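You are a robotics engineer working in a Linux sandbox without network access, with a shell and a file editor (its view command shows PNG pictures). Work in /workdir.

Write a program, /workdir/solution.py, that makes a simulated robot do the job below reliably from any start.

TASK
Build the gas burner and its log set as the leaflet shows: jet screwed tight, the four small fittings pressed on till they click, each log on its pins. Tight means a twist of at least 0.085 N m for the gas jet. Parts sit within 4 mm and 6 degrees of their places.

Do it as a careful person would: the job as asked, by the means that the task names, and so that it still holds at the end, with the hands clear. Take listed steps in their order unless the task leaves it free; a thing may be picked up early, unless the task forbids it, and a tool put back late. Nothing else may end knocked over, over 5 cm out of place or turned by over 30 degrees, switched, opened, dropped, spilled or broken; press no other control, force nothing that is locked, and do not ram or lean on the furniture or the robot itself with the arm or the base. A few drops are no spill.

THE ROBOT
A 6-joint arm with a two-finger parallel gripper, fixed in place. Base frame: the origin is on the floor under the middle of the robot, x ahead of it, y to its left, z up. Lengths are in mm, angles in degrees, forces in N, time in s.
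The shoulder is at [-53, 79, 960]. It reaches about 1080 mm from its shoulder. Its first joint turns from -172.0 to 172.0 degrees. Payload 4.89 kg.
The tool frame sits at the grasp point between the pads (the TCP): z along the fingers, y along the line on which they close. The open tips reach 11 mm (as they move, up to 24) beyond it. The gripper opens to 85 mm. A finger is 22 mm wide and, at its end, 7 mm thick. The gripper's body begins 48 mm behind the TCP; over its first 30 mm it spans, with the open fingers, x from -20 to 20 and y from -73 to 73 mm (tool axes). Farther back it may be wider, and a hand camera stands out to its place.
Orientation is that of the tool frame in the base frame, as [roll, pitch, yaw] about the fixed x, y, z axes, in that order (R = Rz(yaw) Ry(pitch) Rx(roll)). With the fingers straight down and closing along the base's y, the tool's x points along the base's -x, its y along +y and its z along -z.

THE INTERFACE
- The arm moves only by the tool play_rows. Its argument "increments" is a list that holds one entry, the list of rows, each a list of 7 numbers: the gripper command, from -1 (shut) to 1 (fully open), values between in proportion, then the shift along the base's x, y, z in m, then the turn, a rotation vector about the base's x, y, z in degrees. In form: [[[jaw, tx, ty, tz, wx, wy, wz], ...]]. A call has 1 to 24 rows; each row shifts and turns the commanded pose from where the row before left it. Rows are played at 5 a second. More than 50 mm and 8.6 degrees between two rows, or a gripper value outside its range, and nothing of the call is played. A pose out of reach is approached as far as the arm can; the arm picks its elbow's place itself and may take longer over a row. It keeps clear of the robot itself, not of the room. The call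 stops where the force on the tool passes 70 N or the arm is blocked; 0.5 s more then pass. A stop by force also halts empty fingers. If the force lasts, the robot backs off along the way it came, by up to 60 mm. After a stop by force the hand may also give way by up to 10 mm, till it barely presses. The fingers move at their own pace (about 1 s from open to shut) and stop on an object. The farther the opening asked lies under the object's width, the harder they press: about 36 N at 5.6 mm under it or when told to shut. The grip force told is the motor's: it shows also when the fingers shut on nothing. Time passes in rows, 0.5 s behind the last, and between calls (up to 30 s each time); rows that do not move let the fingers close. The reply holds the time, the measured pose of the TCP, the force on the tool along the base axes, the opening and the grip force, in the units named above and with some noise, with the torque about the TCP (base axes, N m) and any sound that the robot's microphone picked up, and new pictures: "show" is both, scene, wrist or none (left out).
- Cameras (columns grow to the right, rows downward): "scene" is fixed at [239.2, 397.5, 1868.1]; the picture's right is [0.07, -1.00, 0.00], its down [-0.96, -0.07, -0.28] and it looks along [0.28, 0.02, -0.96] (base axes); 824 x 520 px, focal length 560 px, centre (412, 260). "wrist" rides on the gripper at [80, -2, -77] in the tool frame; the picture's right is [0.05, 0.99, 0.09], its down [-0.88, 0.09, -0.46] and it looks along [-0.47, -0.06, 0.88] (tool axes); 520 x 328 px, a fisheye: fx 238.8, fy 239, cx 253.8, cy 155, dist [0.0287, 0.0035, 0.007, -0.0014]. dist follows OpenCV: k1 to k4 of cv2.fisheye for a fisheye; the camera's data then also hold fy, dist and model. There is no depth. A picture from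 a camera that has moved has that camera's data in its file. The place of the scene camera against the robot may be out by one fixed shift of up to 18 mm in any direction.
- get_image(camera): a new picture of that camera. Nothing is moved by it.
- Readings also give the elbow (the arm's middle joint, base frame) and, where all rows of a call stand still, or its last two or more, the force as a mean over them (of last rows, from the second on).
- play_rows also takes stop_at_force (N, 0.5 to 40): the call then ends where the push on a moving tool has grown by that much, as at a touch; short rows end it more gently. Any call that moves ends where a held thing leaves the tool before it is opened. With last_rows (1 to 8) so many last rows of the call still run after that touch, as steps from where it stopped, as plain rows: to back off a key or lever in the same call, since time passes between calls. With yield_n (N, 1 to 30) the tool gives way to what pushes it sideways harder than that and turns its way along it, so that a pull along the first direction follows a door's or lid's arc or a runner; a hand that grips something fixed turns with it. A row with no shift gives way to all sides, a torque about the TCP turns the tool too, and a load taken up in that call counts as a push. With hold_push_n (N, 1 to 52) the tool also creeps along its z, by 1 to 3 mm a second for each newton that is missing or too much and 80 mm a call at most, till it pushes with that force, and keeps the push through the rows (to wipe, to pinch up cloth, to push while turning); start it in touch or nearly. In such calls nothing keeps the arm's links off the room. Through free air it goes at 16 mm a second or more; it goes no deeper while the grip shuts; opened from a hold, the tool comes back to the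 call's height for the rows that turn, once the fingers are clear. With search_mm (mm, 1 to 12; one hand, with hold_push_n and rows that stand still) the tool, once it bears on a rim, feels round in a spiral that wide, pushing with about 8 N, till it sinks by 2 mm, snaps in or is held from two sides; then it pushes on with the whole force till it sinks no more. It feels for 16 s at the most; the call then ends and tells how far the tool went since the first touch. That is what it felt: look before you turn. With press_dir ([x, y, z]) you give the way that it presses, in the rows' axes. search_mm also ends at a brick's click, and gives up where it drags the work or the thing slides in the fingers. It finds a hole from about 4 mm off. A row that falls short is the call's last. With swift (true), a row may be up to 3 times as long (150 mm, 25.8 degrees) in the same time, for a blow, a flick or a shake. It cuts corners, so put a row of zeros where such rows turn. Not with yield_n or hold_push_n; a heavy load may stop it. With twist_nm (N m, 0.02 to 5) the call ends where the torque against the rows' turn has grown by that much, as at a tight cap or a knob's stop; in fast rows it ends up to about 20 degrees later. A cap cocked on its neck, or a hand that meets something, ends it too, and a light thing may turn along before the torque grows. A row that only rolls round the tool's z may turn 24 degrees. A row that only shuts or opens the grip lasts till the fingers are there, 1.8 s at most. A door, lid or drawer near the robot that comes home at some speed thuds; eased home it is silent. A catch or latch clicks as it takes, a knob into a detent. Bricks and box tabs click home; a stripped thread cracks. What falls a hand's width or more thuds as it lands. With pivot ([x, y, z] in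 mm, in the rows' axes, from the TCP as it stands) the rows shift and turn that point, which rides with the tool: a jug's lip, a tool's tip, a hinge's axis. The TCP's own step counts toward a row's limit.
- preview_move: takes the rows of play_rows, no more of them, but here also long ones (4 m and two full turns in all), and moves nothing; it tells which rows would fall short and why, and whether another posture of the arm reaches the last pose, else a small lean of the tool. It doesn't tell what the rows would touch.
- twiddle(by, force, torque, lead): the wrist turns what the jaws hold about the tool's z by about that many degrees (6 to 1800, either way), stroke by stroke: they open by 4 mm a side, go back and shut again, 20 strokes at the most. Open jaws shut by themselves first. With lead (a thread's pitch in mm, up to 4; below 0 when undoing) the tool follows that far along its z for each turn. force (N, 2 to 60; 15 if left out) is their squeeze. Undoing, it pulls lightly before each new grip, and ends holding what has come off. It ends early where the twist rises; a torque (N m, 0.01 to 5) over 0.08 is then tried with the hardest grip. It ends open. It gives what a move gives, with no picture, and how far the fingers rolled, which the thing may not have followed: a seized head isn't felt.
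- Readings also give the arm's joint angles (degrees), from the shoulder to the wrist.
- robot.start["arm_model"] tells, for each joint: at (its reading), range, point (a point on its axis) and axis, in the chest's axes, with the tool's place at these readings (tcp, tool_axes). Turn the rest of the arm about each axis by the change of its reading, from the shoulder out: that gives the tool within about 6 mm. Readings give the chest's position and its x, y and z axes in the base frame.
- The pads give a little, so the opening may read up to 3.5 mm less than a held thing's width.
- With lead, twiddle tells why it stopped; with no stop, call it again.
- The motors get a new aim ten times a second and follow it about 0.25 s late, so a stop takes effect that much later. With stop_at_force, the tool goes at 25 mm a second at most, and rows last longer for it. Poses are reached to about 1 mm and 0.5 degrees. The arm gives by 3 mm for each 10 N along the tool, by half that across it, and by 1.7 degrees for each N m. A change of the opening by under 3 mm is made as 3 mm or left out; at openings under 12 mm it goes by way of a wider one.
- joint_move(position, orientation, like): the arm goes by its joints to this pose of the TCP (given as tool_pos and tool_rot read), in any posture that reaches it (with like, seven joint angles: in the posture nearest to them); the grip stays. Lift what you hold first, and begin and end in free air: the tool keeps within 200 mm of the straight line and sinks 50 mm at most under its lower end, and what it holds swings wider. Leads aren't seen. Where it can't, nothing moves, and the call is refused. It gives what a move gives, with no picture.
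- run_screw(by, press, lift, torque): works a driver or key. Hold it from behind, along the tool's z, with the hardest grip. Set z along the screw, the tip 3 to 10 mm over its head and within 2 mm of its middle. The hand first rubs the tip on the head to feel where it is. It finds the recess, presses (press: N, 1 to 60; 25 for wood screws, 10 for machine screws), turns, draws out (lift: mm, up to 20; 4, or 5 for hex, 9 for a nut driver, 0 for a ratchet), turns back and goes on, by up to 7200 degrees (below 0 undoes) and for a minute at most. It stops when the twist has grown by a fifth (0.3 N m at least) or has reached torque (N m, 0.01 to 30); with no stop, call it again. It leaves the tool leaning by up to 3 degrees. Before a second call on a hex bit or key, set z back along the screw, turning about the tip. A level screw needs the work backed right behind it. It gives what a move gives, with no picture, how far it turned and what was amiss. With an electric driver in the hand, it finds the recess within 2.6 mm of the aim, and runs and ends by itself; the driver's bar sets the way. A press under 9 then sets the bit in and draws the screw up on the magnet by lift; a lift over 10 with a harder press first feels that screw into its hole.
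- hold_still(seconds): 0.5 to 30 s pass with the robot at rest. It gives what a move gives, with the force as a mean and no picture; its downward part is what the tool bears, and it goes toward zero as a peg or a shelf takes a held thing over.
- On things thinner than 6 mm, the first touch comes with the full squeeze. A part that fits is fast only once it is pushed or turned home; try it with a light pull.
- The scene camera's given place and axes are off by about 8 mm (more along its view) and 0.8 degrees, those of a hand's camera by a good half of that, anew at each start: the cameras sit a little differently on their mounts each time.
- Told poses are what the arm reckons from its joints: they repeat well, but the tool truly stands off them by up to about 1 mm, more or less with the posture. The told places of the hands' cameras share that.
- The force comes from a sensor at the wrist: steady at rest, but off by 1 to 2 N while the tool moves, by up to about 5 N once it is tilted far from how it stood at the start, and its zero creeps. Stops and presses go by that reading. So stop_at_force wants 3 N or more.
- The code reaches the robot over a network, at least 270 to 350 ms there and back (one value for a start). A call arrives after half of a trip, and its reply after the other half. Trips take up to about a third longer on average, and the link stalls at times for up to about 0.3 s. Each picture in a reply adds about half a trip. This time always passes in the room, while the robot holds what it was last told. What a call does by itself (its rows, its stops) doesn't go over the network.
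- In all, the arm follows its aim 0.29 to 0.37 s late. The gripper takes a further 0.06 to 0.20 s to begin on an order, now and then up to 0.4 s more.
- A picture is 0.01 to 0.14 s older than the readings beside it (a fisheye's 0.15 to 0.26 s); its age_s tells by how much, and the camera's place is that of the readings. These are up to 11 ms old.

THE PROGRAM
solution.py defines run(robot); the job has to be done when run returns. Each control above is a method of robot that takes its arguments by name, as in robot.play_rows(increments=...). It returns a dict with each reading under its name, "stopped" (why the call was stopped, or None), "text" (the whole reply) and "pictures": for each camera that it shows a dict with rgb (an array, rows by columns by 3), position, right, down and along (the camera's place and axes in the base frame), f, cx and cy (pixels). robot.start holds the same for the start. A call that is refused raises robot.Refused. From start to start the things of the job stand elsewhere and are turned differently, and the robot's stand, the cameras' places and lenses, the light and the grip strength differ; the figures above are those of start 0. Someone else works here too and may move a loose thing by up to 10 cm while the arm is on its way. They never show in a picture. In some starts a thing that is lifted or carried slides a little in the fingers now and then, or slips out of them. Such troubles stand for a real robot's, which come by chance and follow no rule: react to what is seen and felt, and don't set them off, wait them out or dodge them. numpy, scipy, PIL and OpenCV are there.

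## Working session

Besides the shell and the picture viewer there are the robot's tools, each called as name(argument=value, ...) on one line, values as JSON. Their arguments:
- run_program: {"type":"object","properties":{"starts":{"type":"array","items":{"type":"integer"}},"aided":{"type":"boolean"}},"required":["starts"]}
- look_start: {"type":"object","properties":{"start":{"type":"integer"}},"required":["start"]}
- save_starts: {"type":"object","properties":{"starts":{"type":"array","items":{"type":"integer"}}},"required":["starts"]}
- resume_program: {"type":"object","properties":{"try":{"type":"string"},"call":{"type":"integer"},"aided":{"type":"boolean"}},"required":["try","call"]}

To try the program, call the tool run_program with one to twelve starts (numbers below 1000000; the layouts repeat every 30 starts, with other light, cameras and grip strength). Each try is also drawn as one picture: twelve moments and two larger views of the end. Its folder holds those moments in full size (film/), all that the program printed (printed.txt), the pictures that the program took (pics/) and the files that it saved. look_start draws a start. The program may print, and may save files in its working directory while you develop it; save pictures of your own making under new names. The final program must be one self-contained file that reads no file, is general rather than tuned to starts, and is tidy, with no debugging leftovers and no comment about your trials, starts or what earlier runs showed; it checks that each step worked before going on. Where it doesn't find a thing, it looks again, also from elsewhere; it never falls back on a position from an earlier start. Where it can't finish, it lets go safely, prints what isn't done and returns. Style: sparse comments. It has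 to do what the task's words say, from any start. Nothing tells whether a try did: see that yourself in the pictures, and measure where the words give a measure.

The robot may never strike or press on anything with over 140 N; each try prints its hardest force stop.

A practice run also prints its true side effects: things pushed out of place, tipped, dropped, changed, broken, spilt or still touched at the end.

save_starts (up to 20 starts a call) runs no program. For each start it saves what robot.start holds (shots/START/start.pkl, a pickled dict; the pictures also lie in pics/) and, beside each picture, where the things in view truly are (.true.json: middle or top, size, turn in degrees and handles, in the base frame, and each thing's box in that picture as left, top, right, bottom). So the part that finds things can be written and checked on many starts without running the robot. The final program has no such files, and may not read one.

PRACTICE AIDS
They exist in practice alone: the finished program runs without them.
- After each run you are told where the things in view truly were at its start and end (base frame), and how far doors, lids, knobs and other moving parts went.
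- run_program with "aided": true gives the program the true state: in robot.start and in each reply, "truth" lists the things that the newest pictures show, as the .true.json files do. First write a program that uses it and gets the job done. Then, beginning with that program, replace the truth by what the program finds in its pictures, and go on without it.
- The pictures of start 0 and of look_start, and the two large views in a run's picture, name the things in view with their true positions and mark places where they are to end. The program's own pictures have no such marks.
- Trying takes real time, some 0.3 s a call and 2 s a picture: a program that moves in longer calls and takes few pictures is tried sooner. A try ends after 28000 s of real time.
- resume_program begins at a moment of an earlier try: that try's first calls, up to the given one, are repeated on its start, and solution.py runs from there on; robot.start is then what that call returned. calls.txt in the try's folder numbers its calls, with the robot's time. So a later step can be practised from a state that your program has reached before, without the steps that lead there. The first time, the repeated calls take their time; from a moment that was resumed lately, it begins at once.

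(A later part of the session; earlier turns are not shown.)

run_program(starts=[534,535,536,537,538,539,540,541,542,543,544,545])

```text
start 534: the program ran to its end; ended at 1254 s after 534 calls; force stops 0; side effects: none; picture: runs/086_start534/film.png
truly, at the start (base frame, mm): burner bar middle [338.0, 756.0, 758.0], turned 52.0 degrees; grate bar middle [651.0, 397.0, 782.0], turned -49.0 degrees; grate bar middle [697.0, 326.0, 782.0], turned -33.0 degrees; oak log middle [231.0, 812.0, 768.0], turned 64.0 degrees; ash log middle [68.0, 873.0, 768.0], turned -69.0 degrees; birch log middle [802.0, 233.0, 755.0], turned 46.0 degrees; charred log middle [782.0, 464.0, 755.0], turned -51.0 degrees; birch log middle [889.0, 542.0, 755.0], turned 133.0 degrees; gas jet middle [638.0, 722.0, 753.0], turned -28.0 degrees; pilot hood middle [445.0, 468.0, 752.0], turned 70.0 degrees; spark electrode middle [758.0, 591.0, 752.0], turned -176.0 degrees; flame sensor middle [692.0, 553.0, 750.0], turned 168.0 degrees; igniter button middle [720.0, 616.0, 754.0], turned -128.0 degrees; burner pan middle [493.0, 634.0, 768.0], turned -40.0 degrees; wooden rest middle [334.0, 780.0, 747.0], turned -27.0 degrees
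truly, at the end (base frame, mm): burner bar middle [502.0, 648.0, 788.0], turned -40.0 degrees; grate bar middle [444.0, 698.0, 798.0], turned -40.0 degrees; grate bar middle [566.0, 595.0, 798.0], turned -40.0 degrees; oak log middle [533.0, 681.0, 840.0], turned -40.0 degrees; ash log middle [475.0, 612.0, 840.0], turned 140.0 degrees; birch log middle [564.0, 596.0, 861.0], turned 25.0 degrees; charred log middle [504.0, 647.0, 861.0], turned 50.0 degrees; birch log middle [444.0, 697.0, 861.0], turned 75.0 degrees; pilot hood middle [373.0, 622.0, 781.0], turned 158.0 degrees; spark electrode middle [407.0, 593.0, 783.0], turned -40.0 degrees; flame sensor middle [441.0, 564.0, 785.0], turned -84.0 degrees; igniter button middle [522.0, 496.0, 774.0], turned -96.0 degrees; burner pan middle [493.0, 634.0, 768.0], turned -40.0 degrees; wooden rest middle [334.0, 780.0, 747.0], turned -27.0 degrees; leaflet middle [648.0, 946.0, 876.0], turned -49.0 degrees
gas jet: tightened with 0.32 N m
The burner and its log set are built.

start 535: the program ran to its end; ended at 1122 s after 493 calls; force stops 0; side effects: none; picture: runs/086_start535/film.png
truly, at the start (base frame, mm): burner bar middle [397.0, 752.0, 750.0], turned -135.0 degrees; grate bar middle [632.0, 297.0, 774.0], turned -37.0 degrees; grate bar middle [676.0, 220.0, 774.0], turned -52.0 degrees; oak log middle [216.0, 954.0, 759.0], turned -105.0 degrees; ash log middle [357.0, 803.0, 759.0], turned -135.0 degrees; birch log middle [724.0, 153.0, 747.0], turned 25.0 degrees; charred log middle [799.0, 95.0, 747.0], turned -112.0 degrees; birch log middle [880.0, 392.0, 747.0], turned 116.0 degrees; gas jet middle [529.0, 305.0, 744.0], turned 64.0 degrees; pilot hood middle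 [500.0, 354.0, 744.0], turned -45.0 degrees; spark electrode middle [689.0, 432.0, 743.0], turned -161.0 degrees; flame sensor middle [659.0, 635.0, 742.0], turned -142.0 degrees; igniter button middle [407.0, 486.0, 745.0], turned -114.0 degrees
truly, at the end (base frame, mm): burner bar middle [555.0, 565.0, 780.0], turned -50.0 degrees; grate bar middle [506.0, 624.0, 790.0], turned 130.0 degrees; grate bar middle [609.0, 502.0, 790.0], turned 130.0 degrees; oak log middle [592.0, 592.0, 831.0], turned -50.0 degrees; ash log middle [523.0, 534.0, 831.0], turned 130.0 degrees; birch log middle [608.0, 502.0, 853.0], turned -165.0 degrees; charred log middle [557.0, 563.0, 853.0], turned -140.0 degrees; birch log middle [507.0, 623.0, 853.0], turned -115.0 degrees; pilot hood middle [423.0, 561.0, 773.0], turned 161.0 degrees; spark electrode middle [452.0, 527.0, 775.0], turned -79.0 degrees; flame sensor middle [481.0, 492.0, 777.0], turned -89.0 degrees; igniter button middle [548.0, 412.0, 765.0], turned -149.0 degrees; burner pan middle [543.0, 552.0, 760.0], turned -50.0 degrees; wooden rest middle [368.0, 697.0, 739.0], turned -43.0 degrees; leaflet middle [752.0, 796.0, 868.0], turned -58.0 degrees
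gas jet: tightened with 0.31 N m
The burner and its log set are built.

start 536: the program ran to its end; ended at 1109 s after 487 calls; force stops 0; side effects: none; picture: runs/086_start536/film.png
truly, at the start (base frame, mm): burner bar middle [323.0, 814.0, 751.0], turned -119.0 degrees; grate bar middle [679.0, 592.0, 775.0], turned 150.0 degrees; grate bar middle [668.0, 469.0, 775.0], turned -47.0 degrees; oak log middle [62.0, 895.0, 761.0], turned 85.0 degrees; ash log middle [191.0, 803.0, 761.0], turned 65.0 degrees; birch log middle [827.0, 484.0, 748.0], turned -114.0 degrees; charred log middle [854.0, 651.0, 748.0], turned -103.0 degrees; birch log middle [926.0, 381.0, 748.0], turned 91.0 degrees; gas jet middle [512.0, 875.0, 746.0], turned 179.0 degrees; pilot hood middle [452.0, 515.0, 745.0], turned -75.0 degrees; spark electrode middle [718.0, 375.0, 745.0], turned -94.0 degrees; flame sensor middle [799.0, 559.0, 743.0], turned 51.0 degrees; igniter button middle [532.0, 453.0, 747.0], turned -145.0 degrees
truly, at the end (base frame, mm): burner bar middle [491.0, 695.0, 781.0], turned -32.0 degrees; grate bar middle [425.0, 735.0, 791.0], turned 148.0 degrees; grate bar middle [561.0, 651.0, 791.0], turned 148.0 degrees; oak log middle [516.0, 731.0, 833.0], turned -32.0 degrees; ash log middle [469.0, 655.0, 833.0], turned -32.0 degrees; birch log middle [425.0, 735.0, 854.0], turned 83.0 degrees; charred log middle [493.0, 693.0, 854.0], turned 58.0 degrees; birch log middle [559.0, 651.0, 854.0], turned -147.0 degrees; pilot hood middle [366.0, 649.0, 774.0], turned 163.0 degrees; spark electrode middle [404.0, 625.0, 776.0], turned -62.0 degrees; flame sensor middle [442.0, 602.0, 778.0], turned -77.0 degrees; igniter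 button middle [531.0, 546.0, 767.0], turned -132.0 degrees; burner pan middle [483.0, 678.0, 761.0], turned -32.0 degrees; wooden rest middle [275.0, 753.0, 740.0], turned -47.0 degrees; leaflet middle [607.0, 1016.0, 869.0], turned -33.0 degrees
gas jet: tightened with 0.25 N m
The burner and its log set are built.

start 537: the program ran to its end; ended at 1269 s after 578 calls; force stops 0; side effects: none; picture: runs/086_start537/film.png
truly, at the start (base frame, mm): burner bar middle [238.0, 804.0, 757.0], turned 67.0 degrees; grate bar middle [618.0, 598.0, 781.0], turned 140.0 degrees; grate bar middle [684.0, 460.0, 781.0], turned -48.0 degrees; oak log middle [75.0, 910.0, 767.0], turned 56.0 degrees; ash log middle [134.0, 848.0, 767.0], turned 44.0 degrees; birch log middle [804.0, 609.0, 754.0], turned 136.0 degrees; charred log middle [716.0, 400.0, 754.0], turned 36.0 degrees; birch log middle [758.0, 563.0, 754.0], turned 149.0 degrees; gas jet middle [801.0, 459.0, 752.0], turned -81.0 degrees; pilot hood middle [834.0, 325.0, 751.0], turned -64.0 degrees; spark electrode middle [875.0, 498.0, 751.0], turned 178.0 degrees; flame sensor middle [711.0, 681.0, 749.0], turned 154.0 degrees; igniter button middle [585.0, 407.0, 753.0], turned -179.0 degrees
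truly, at the end (base frame, mm): burner bar middle [451.0, 710.0, 787.0], turned -32.0 degrees; grate bar middle [385.0, 751.0, 797.0], turned 148.0 degrees; grate bar middle [521.0, 666.0, 797.0], turned 148.0 degrees; oak log middle [477.0, 746.0, 839.0], turned -32.0 degrees; ash log middle [428.0, 670.0, 839.0], turned 148.0 degrees; birch log middle [519.0, 666.0, 860.0], turned 33.0 degrees; charred log middle [453.0, 708.0, 860.0], turned 58.0 degrees; birch log middle [385.0, 749.0, 860.0], turned 83.0 degrees; pilot hood middle [326.0, 665.0, 780.0], turned 165.0 degrees; spark electrode middle [364.0, 641.0, 782.0], turned -62.0 degrees; flame sensor middle [402.0, 617.0, 784.0], turned -48.0 degrees; igniter button middle [491.0, 561.0, 773.0], turned -61.0 degrees; burner pan middle [444.0, 693.0, 767.0], turned -32.0 degrees; leaflet middle [596.0, 958.0, 875.0], turned -24.0 degrees; wooden rest middle [258.0, 847.0, 746.0], turned -26.0 degrees
gas jet: tightened with 0.23 N m
The burner and its log set are built.

start 538: the program ran to its end; ended at 1305 s after 559 calls; force stops 0; side effects: none; picture: runs/086_start538/film.png
truly, at the start (base frame, mm): burner bar middle [610.0, 746.0, 746.0], turned 139.0 degrees; grate bar middle [484.0, 399.0, 776.0], turned 61.0 degrees; grate bar middle [702.0, 385.0, 776.0], turned -36.0 degrees; oak log middle [217.0, 849.0, 762.0], turned 58.0 degrees; ash log middle [117.0, 921.0, 762.0], turned 57.0 degrees; birch log middle [868.0, 409.0, 749.0], turned -73.0 degrees; charred log middle [742.0, 248.0, 749.0], turned 138.0 degrees; birch log middle [884.0, 659.0, 749.0], turned -99.0 degrees; gas jet middle [677.0, 513.0, 747.0], turned -55.0 degrees; pilot hood middle [615.0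, 297.0, 746.0], turned 130.0 degrees; spark electrode middle [652.0, 425.0, 746.0], turned -107.0 degrees; flame sensor middle [773.0, 334.0, 744.0], turned -79.0 degrees; igniter button middle [780.0, 485.0, 748.0], turned -27.0 degrees
truly, at the end (base frame, mm): burner bar middle [502.0, 639.0, 782.0], turned -46.0 degrees; grate bar middle [448.0, 695.0, 792.0], turned 134.0 degrees; grate bar middle [560.0, 580.0, 792.0], turned 134.0 degrees; oak log middle [536.0, 669.0, 834.0], turned 134.0 degrees; ash log middle [472.0, 606.0, 834.0], turned -46.0 degrees; birch log middle [559.0, 581.0, 855.0], turned 19.0 degrees; charred log middle [505.0, 638.0, 855.0], turned -136.0 degrees; birch log middle [449.0, 694.0, 855.0], turned 70.0 degrees; pilot hood middle [370.0, 626.0, 775.0], turned -179.0 degrees; spark electrode middle [402.0, 594.0, 777.0], turned -62.0 degrees; flame sensor middle [433.0, 562.0, 779.0], turned -43.0 degrees; igniter button middle [506.0, 487.0, 768.0], turned -133.0 degrees; burner pan middle [492.0, 626.0, 762.0], turned -46.0 degrees; wooden rest middle [287.0, 797.0, 741.0], turned -25.0 degrees; leaflet middle [612.0, 979.0, 870.0], turned -43.0 degrees
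gas jet: tightened with 0.25 N m
The burner and its log set are built.

start 539: the program ran to its end; ended at 1115 s after 478 calls; force stops 0; side effects: none; picture: runs/086_start539/film.png
truly, at the start (base frame, mm): burner bar middle [217.0, 710.0, 759.0], turned 41.0 degrees; grate bar middle [527.0, 282.0, 783.0], turned -100.0 degrees; grate bar middle [628.0, 390.0, 783.0], turned 22.0 degrees; oak log middle [22.0, 857.0, 768.0], turned 53.0 degrees; ash log middle [120.0, 790.0, 768.0], turned -126.0 degrees; birch log middle [814.0, 218.0, 756.0], turned -100.0 degrees; charred log middle [799.0, 485.0, 756.0], turned 96.0 degrees; birch log middle [558.0, 642.0, 756.0], turned 123.0 degrees; gas jet middle [304.0, 444.0, 753.0], turned -25.0 degrees; pilot hood middle [647.0, 543.0, 753.0], turned -15.0 degrees; spark electrode middle [689.0, 255.0, 752.0], turned -88.0 degrees; flame sensor middle [735.0, 333.0, 751.0], turned 110.0 degrees; igniter button middle [329.0, 399.0, 754.0], turned -49.0 degrees
truly, at the end (base frame, mm): burner bar middle [411.0, 587.0, 789.0], turned -42.0 degrees; grate bar middle [473.0, 533.0, 799.0], turned 138.0 degrees; grate bar middle [353.0, 640.0, 799.0], turned 138.0 degrees; oak log middle [443.0, 620.0, 840.0], turned -42.0 degrees; ash log middle [383.0, 553.0, 840.0], turned 138.0 degrees; birch log middle [472.0, 533.0, 862.0], turned 24.0 degrees; charred log middle [413.0, 586.0, 862.0], turned -132.0 degrees; birch log middle [353.0, 638.0, 862.0], turned 73.0 degrees; pilot hood middle [280.0, 565.0, 782.0], turned 167.0 degrees; spark electrode middle [314.0, 535.0, 784.0], turned -56.0 degrees; flame sensor middle [347.0, 505.0, 786.0], turned -57.0 degrees; igniter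 button middle [426.0, 435.0, 774.0], turned -168.0 degrees; burner pan middle [401.0, 573.0, 769.0], turned -42.0 degrees; wooden rest middle [261.0, 756.0, 748.0], turned -55.0 degrees; leaflet middle [646.0, 826.0, 877.0], turned -40.0 degrees
gas jet: tightened with 0.26 N m
The burner and its log set are built.

start 540: the program ran to its end; ended at 1224 s after 520 calls; force stops 0; side effects: none; picture: runs/086_start540/film.png
truly, at the start (base frame, mm): burner bar middle [358.0, 583.0, 753.0], turned 38.0 degrees; grate bar middle [644.0, 172.0, 777.0], turned -55.0 degrees; grate bar middle [684.0, 84.0, 777.0], turned 147.0 degrees; oak log middle [347.0, 880.0, 763.0], turned 57.0 degrees; ash log middle [300.0, 670.0, 763.0], turned -119.0 degrees; birch log middle [758.0, 82.0, 750.0], turned -135.0 degrees; charred log middle [733.0, 479.0, 750.0], turned 140.0 degrees; birch log middle [863.0, 312.0, 750.0], turned -46.0 degrees; gas jet middle [510.0, 183.0, 748.0], turned 144.0 degrees; pilot hood middle [882.0, 36.0, 747.0], turned 69.0 degrees; spark electrode middle [790.0, 294.0, 747.0], turned -168.0 degrees; flame sensor middle [486.0, 270.0, 745.0], turned -173.0 degrees; igniter button middle [564.0, 219.0, 749.0], turned -146.0 degrees; wooden rest middle [341.0, 561.0, 742.0], turned -49.0 degrees; burner pan middle [541.0, 431.0, 763.0], turned -52.0 degrees
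truly, at the end (base frame, mm): burner bar middle [553.0, 444.0, 783.0], turned -52.0 degrees; grate bar middle [506.0, 506.0, 793.0], turned 128.0 degrees; grate bar middle [604.0, 379.0, 793.0], turned 128.0 degrees; oak log middle [590.0, 470.0, 835.0], turned 128.0 degrees; ash log middle [519.0, 415.0, 835.0], turned -52.0 degrees; birch log middle [603.0, 380.0, 856.0], turned -167.0 degrees; charred log middle [555.0, 442.0, 856.0], turned 38.0 degrees; birch log middle [507.0, 505.0, 856.0], turned -117.0 degrees; pilot hood middle [421.0, 446.0, 776.0], turned 134.0 degrees; spark electrode middle [448.0, 410.0, 778.0], turned -84.0 degrees; flame sensor middle [476.0, 374.0, 780.0], turned -85.0 degrees; igniter button middle [540.0, 291.0, 769.0], turned 177.0 degrees; burner pan middle [541.0, 431.0, 763.0], turned -52.0 degrees; wooden rest middle [341.0, 561.0, 742.0], turned -49.0 degrees; leaflet middle [828.0, 665.0, 871.0], turned -56.0 degrees
gas jet: tightened with 0.24 N m
grate bar: the part slipped out of the fingers
grate bar: the part slipped out of the fingers
grate bar: the part slipped out of the fingers
The burner and its log set are built.

start 541: the program ran to its end; ended at 1402 s after 574 calls; force stops 0; side effects: none; picture: runs/086_start541/film.png
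truly, at the start (base frame, mm): burner bar middle [346.0, 677.0, 758.0], turned 65.0 degrees; grate bar middle [615.0, 312.0, 782.0], turned 75.0 degrees; grate bar middle [787.0, 270.0, 782.0], turned -78.0 degrees; oak log middle [353.0, 847.0, 767.0], turned 57.0 degrees; ash log middle [208.0, 892.0, 767.0], turned -166.0 degrees; birch log middle [846.0, 178.0, 755.0], turned -150.0 degrees; charred log middle [806.0, 478.0, 755.0], turned 167.0 degrees; birch log middle [943.0, 589.0, 755.0], turned 132.0 degrees; gas jet middle [683.0, 708.0, 752.0], turned 42.0 degrees; pilot hood middle [501.0, 388.0, 752.0], turned 146.0 degrees; spark electrode middle [469.0, 437.0, 751.0], turned 59.0 degrees; flame sensor middle [845.0, 363.0, 750.0], turned -1.0 degrees; igniter button middle [738.0, 445.0, 753.0], turned -125.0 degrees
truly, at the end (base frame, mm): burner bar middle [578.0, 618.0, 788.0], turned -31.0 degrees; grate bar middle [512.0, 659.0, 798.0], turned 148.0 degrees; grate bar middle [649.0, 576.0, 798.0], turned -31.0 degrees; oak log middle [604.0, 656.0, 839.0], turned -31.0 degrees; ash log middle [557.0, 579.0, 839.0], turned -31.0 degrees; birch log middle [647.0, 576.0, 861.0], turned 33.0 degrees; charred log middle [580.0, 618.0, 861.0], turned -122.0 degrees; birch log middle [513.0, 659.0, 861.0], turned 84.0 degrees; pilot hood middle [454.0, 573.0, 781.0], turned 180.0 degrees; spark electrode middle [492.0, 549.0, 783.0], turned -92.0 degrees; flame sensor middle [530.0, 526.0, 785.0], turned 134.0 degrees; igniter button middle [620.0, 471.0, 773.0], turned 167.0 degrees; burner pan middle [571.0, 602.0, 768.0], turned -32.0 degrees; wooden rest middle [355.0, 661.0, 747.0], turned -27.0 degrees; leaflet middle [746.0, 864.0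, 875.0], turned -34.0 degrees
gas jet: tightened with 0.26 N m
flame sensor: the part slipped out of the fingers
The burner and its log set are built.

start 542: the program ran to its end; ended at 1569 s after 627 calls; force stops 0; side effects: none; picture: runs/086_start542/film.png
truly, at the start (base frame, mm): burner bar middle [621.0, -212.0, 745.0], turned -49.0 degrees; grate bar middle [278.0, -549.0, 770.0], turned -114.0 degrees; grate bar middle [167.0, -612.0, 770.0], turned -167.0 degrees; oak log middle [894.0, -83.0, 755.0], turned -26.0 degrees; ash log middle [737.0, -119.0, 755.0], turned 136.0 degrees; birch log middle [106.0, -766.0, 743.0], turned -167.0 degrees; charred log middle [472.0, -781.0, 743.0], turned -139.0 degrees; birch log middle [331.0, -725.0, 743.0], turned -135.0 degrees; gas jet middle [55.0, -673.0, 740.0], turned 7.0 degrees; pilot hood middle [279.0, -381.0, 739.0], turned 104.0 degrees; spark electrode middle [400.0, -632.0, 739.0], turned -2.0 degrees; flame sensor middle [285.0, -486.0, 738.0], turned 137.0 degrees; igniter button middle [495.0, -630.0, 741.0], turned -89.0 degrees; burner pan middle [506.0, -397.0, 756.0], turned -133.0 degrees; wooden rest middle [660.0, -229.0, 735.0], turned -152.0 degrees
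truly, at the end (base frame, mm): burner bar middle [521.0, -407.0, 776.0], turned -133.0 degrees; grate bar middle [465.0, -468.0, 786.0], turned 48.0 degrees; grate bar middle [573.0, -350.0, 786.0], turned -132.0 degrees; oak log middle [552.0, -439.0, 827.0], turned -133.0 degrees; ash log middle [486.0, -379.0, 827.0], turned -133.0 degrees; birch log middle [465.0, -467.0, 849.0], turned 112.0 degrees; charred log middle [519.0, -409.0, 849.0], turned 138.0 degrees; birch log middle [573.0, -351.0, 849.0], turned 162.0 degrees; pilot hood middle [500.0, -276.0, 769.0], turned 63.0 degrees; spark electrode middle [469.0, -309.0, 771.0], turned 167.0 degrees; flame sensor middle [439.0, -342.0, 773.0], turned 168.0 degrees; igniter button middle [368.0, -420.0, 761.0], turned -86.0 degrees; burner pan middle [506.0, -397.0, 756.0], turned -132.0 degrees; wooden rest middle [660.0, -229.0, 735.0], turned -152.0 degrees; leaflet middle [767.0, -570.0, 863.0], turned -123.0 degrees
gas jet: tightened with 0.37 N m
ash log: the part slipped out of the fingers
The burner and its log set are built.

start 543: the program ran to its end; ended at 1107 s after 493 calls; force stops 0; side effects: none; picture: runs/086_start543/film.png
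truly, at the start (base frame, mm): burner bar middle [587.0, 715.0, 746.0], turned 136.0 degrees; grate bar middle [857.0, 82.0, 776.0], turned 102.0 degrees; grate bar middle [654.0, 224.0, 776.0], turned -84.0 degrees; oak log middle [337.0, 744.0, 761.0], turned 54.0 degrees; ash log middle [200.0, 779.0, 761.0], turned 26.0 degrees; birch log middle [869.0, 460.0, 749.0], turned 151.0 degrees; charred log middle [784.0, 168.0, 749.0], turned 37.0 degrees; birch log middle [848.0, 369.0, 749.0], turned 121.0 degrees; gas jet middle [740.0, 273.0, 746.0], turned 74.0 degrees; pilot hood middle [492.0, 326.0, 746.0], turned 157.0 degrees; spark electrode middle [622.0, 299.0, 745.0], turned 151.0 degrees; flame sensor middle [751.0, 511.0, 744.0], turned 84.0 degrees; igniter button middle [693.0, 400.0, 747.0], turned 151.0 degrees; burner pan middle [536.0, 517.0, 762.0], turned -48.0 degrees
truly, at the end (base frame, mm): 
gas jet: tightened with 0.35 N m
The burner and its log set are built.

start 544: the program ran to its end; ended at 1328 s after 561 calls; force stops 0; side effects: none; picture: runs/086_start544/film.png
truly, at the start (base frame, mm): burner bar middle [254.0, 711.0, 748.0], turned 64.0 degrees; grate bar middle [676.0, 516.0, 772.0], turned -44.0 degrees; grate bar middle [650.0, 369.0, 772.0], turned -34.0 degrees; oak log middle [165.0, 747.0, 758.0], turned 59.0 degrees; ash log middle [-33.0, 827.0, 758.0], turned 174.0 degrees; birch log middle [820.0, 342.0, 745.0], turned -57.0 degrees; charred log middle [814.0, 648.0, 745.0], turned -135.0 degrees; birch log middle [644.0, 716.0, 745.0], turned 145.0 degrees; gas jet middle [402.0, 471.0, 743.0], turned 125.0 degrees; pilot hood middle [686.0, 279.0, 742.0], turned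 -31.0 degrees; spark electrode middle [751.0, 471.0, 742.0], turned 71.0 degrees; flame sensor middle [443.0, 777.0, 740.0], turned 38.0 degrees; igniter button middle [468.0, 386.0, 744.0], turned -63.0 degrees
truly, at the end (base frame, mm): burner bar middle [438.0, 638.0, 778.0], turned -30.0 degrees; grate bar middle [372.0, 678.0, 788.0], turned 150.0 degrees; grate bar middle [510.0, 597.0, 788.0], turned 150.0 degrees; oak log middle [463.0, 676.0, 830.0], turned 150.0 degrees; ash log middle [418.0, 598.0, 830.0], turned 150.0 degrees; birch log middle [510.0, 597.0, 851.0], turned -145.0 degrees; charred log middle [441.0, 637.0, 851.0], turned 60.0 degrees; birch log middle [372.0, 676.0, 851.0], turned 85.0 degrees; pilot hood middle [315.0, 590.0, 771.0], turned -178.0 degrees; spark electrode middle [354.0, 568.0, 773.0], turned -45.0 degrees; flame sensor middle [393.0, 545.0, 775.0], turned -44.0 degrees; igniter button middle [483.0, 492.0, 764.0], turned -78.0 degrees; burner pan middle [432.0, 622.0, 758.0], turned -30.0 degrees; wooden rest middle [245.0, 727.0, 737.0], turned -30.0 degrees; leaflet middle [563.0, 960.0, 866.0], turned -33.0 degrees
gas jet: tightened with 0.24 N m
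birch log: the part does not sit in the fingers as it should
The burner and its log set are built.

start 545: the program ran to its end; ended at 1350 s after 537 calls; force stops 0; side effects: none; picture: runs/086_start545/film.png
truly, at the start (base frame, mm): burner bar middle [681.0, 19.0, 759.0], turned 146.0 degrees; grate bar middle [328.0, -330.0, 785.0], turned -114.0 degrees; grate bar middle [300.0, -400.0, 785.0], turned -124.0 degrees; oak log middle [783.0, 66.0, 771.0], turned -51.0 degrees; ash log middle [763.0, 196.0, 771.0], turned -38.0 degrees; birch log middle [357.0, -261.0, 758.0], turned -47.0 degrees; charred log middle [292.0, -538.0, 758.0], turned -74.0 degrees; birch log middle [457.0, -414.0, 758.0], turned 73.0 degrees; gas jet middle [183.0, -446.0, 756.0], turned 139.0 degrees; pilot hood middle [575.0, -569.0, 755.0], turned -44.0 degrees; spark electrode middle [446.0, -82.0, 755.0], turned -58.0 degrees; flame sensor middle [373.0, -476.0, 753.0], turned -141.0 degrees; igniter button middle [603.0, -410.0, 757.0], turned 127.0 degrees; burner pan middle [575.0, -167.0, 771.0], turned -126.0 degrees; wooden rest middle [708.0, 32.0, 750.0], turned -139.0 degrees
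truly, at the end (base frame, mm): burner bar middle [591.0, -175.0, 791.0], turned -126.0 degrees; grate bar middle [637.0, -113.0, 801.0], turned -126.0 degrees; grate bar middle [542.0, -242.0, 801.0], turned -126.0 degrees; oak log middle [626.0, -204.0, 843.0], turned 54.0 degrees; ash log middle [553.0, -151.0, 843.0], turned -126.0 degrees; birch log middle [636.0, -114.0, 864.0], turned 169.0 degrees; charred log middle [589.0, -178.0, 864.0], turned -36.0 degrees; birch log middle [543.0, -242.0, 864.0], turned 119.0 degrees; pilot hood middle [556.0, -47.0, 784.0], turned 95.0 degrees; spark electrode middle [529.0, -84.0, 786.0], turned 128.0 degrees; flame sensor middle [503.0, -120.0, 788.0], turned -126.0 degrees; igniter button middle [441.0, -205.0, 777.0], turned -47.0 degrees; burner pan middle [575.0, -167.0, 771.0], turned -126.0 degrees; wooden rest middle [708.0, 33.0, 750.0], turned -139.0 degrees; leaflet middle [913.0, -320.0, 879.0], turned -131.0 degrees
gas jet: tightened with 0.32 N m
burner bar: the part slipped out of the fingers
ash log: the part slipped out of the fingers
The burner and its log set are built.
```

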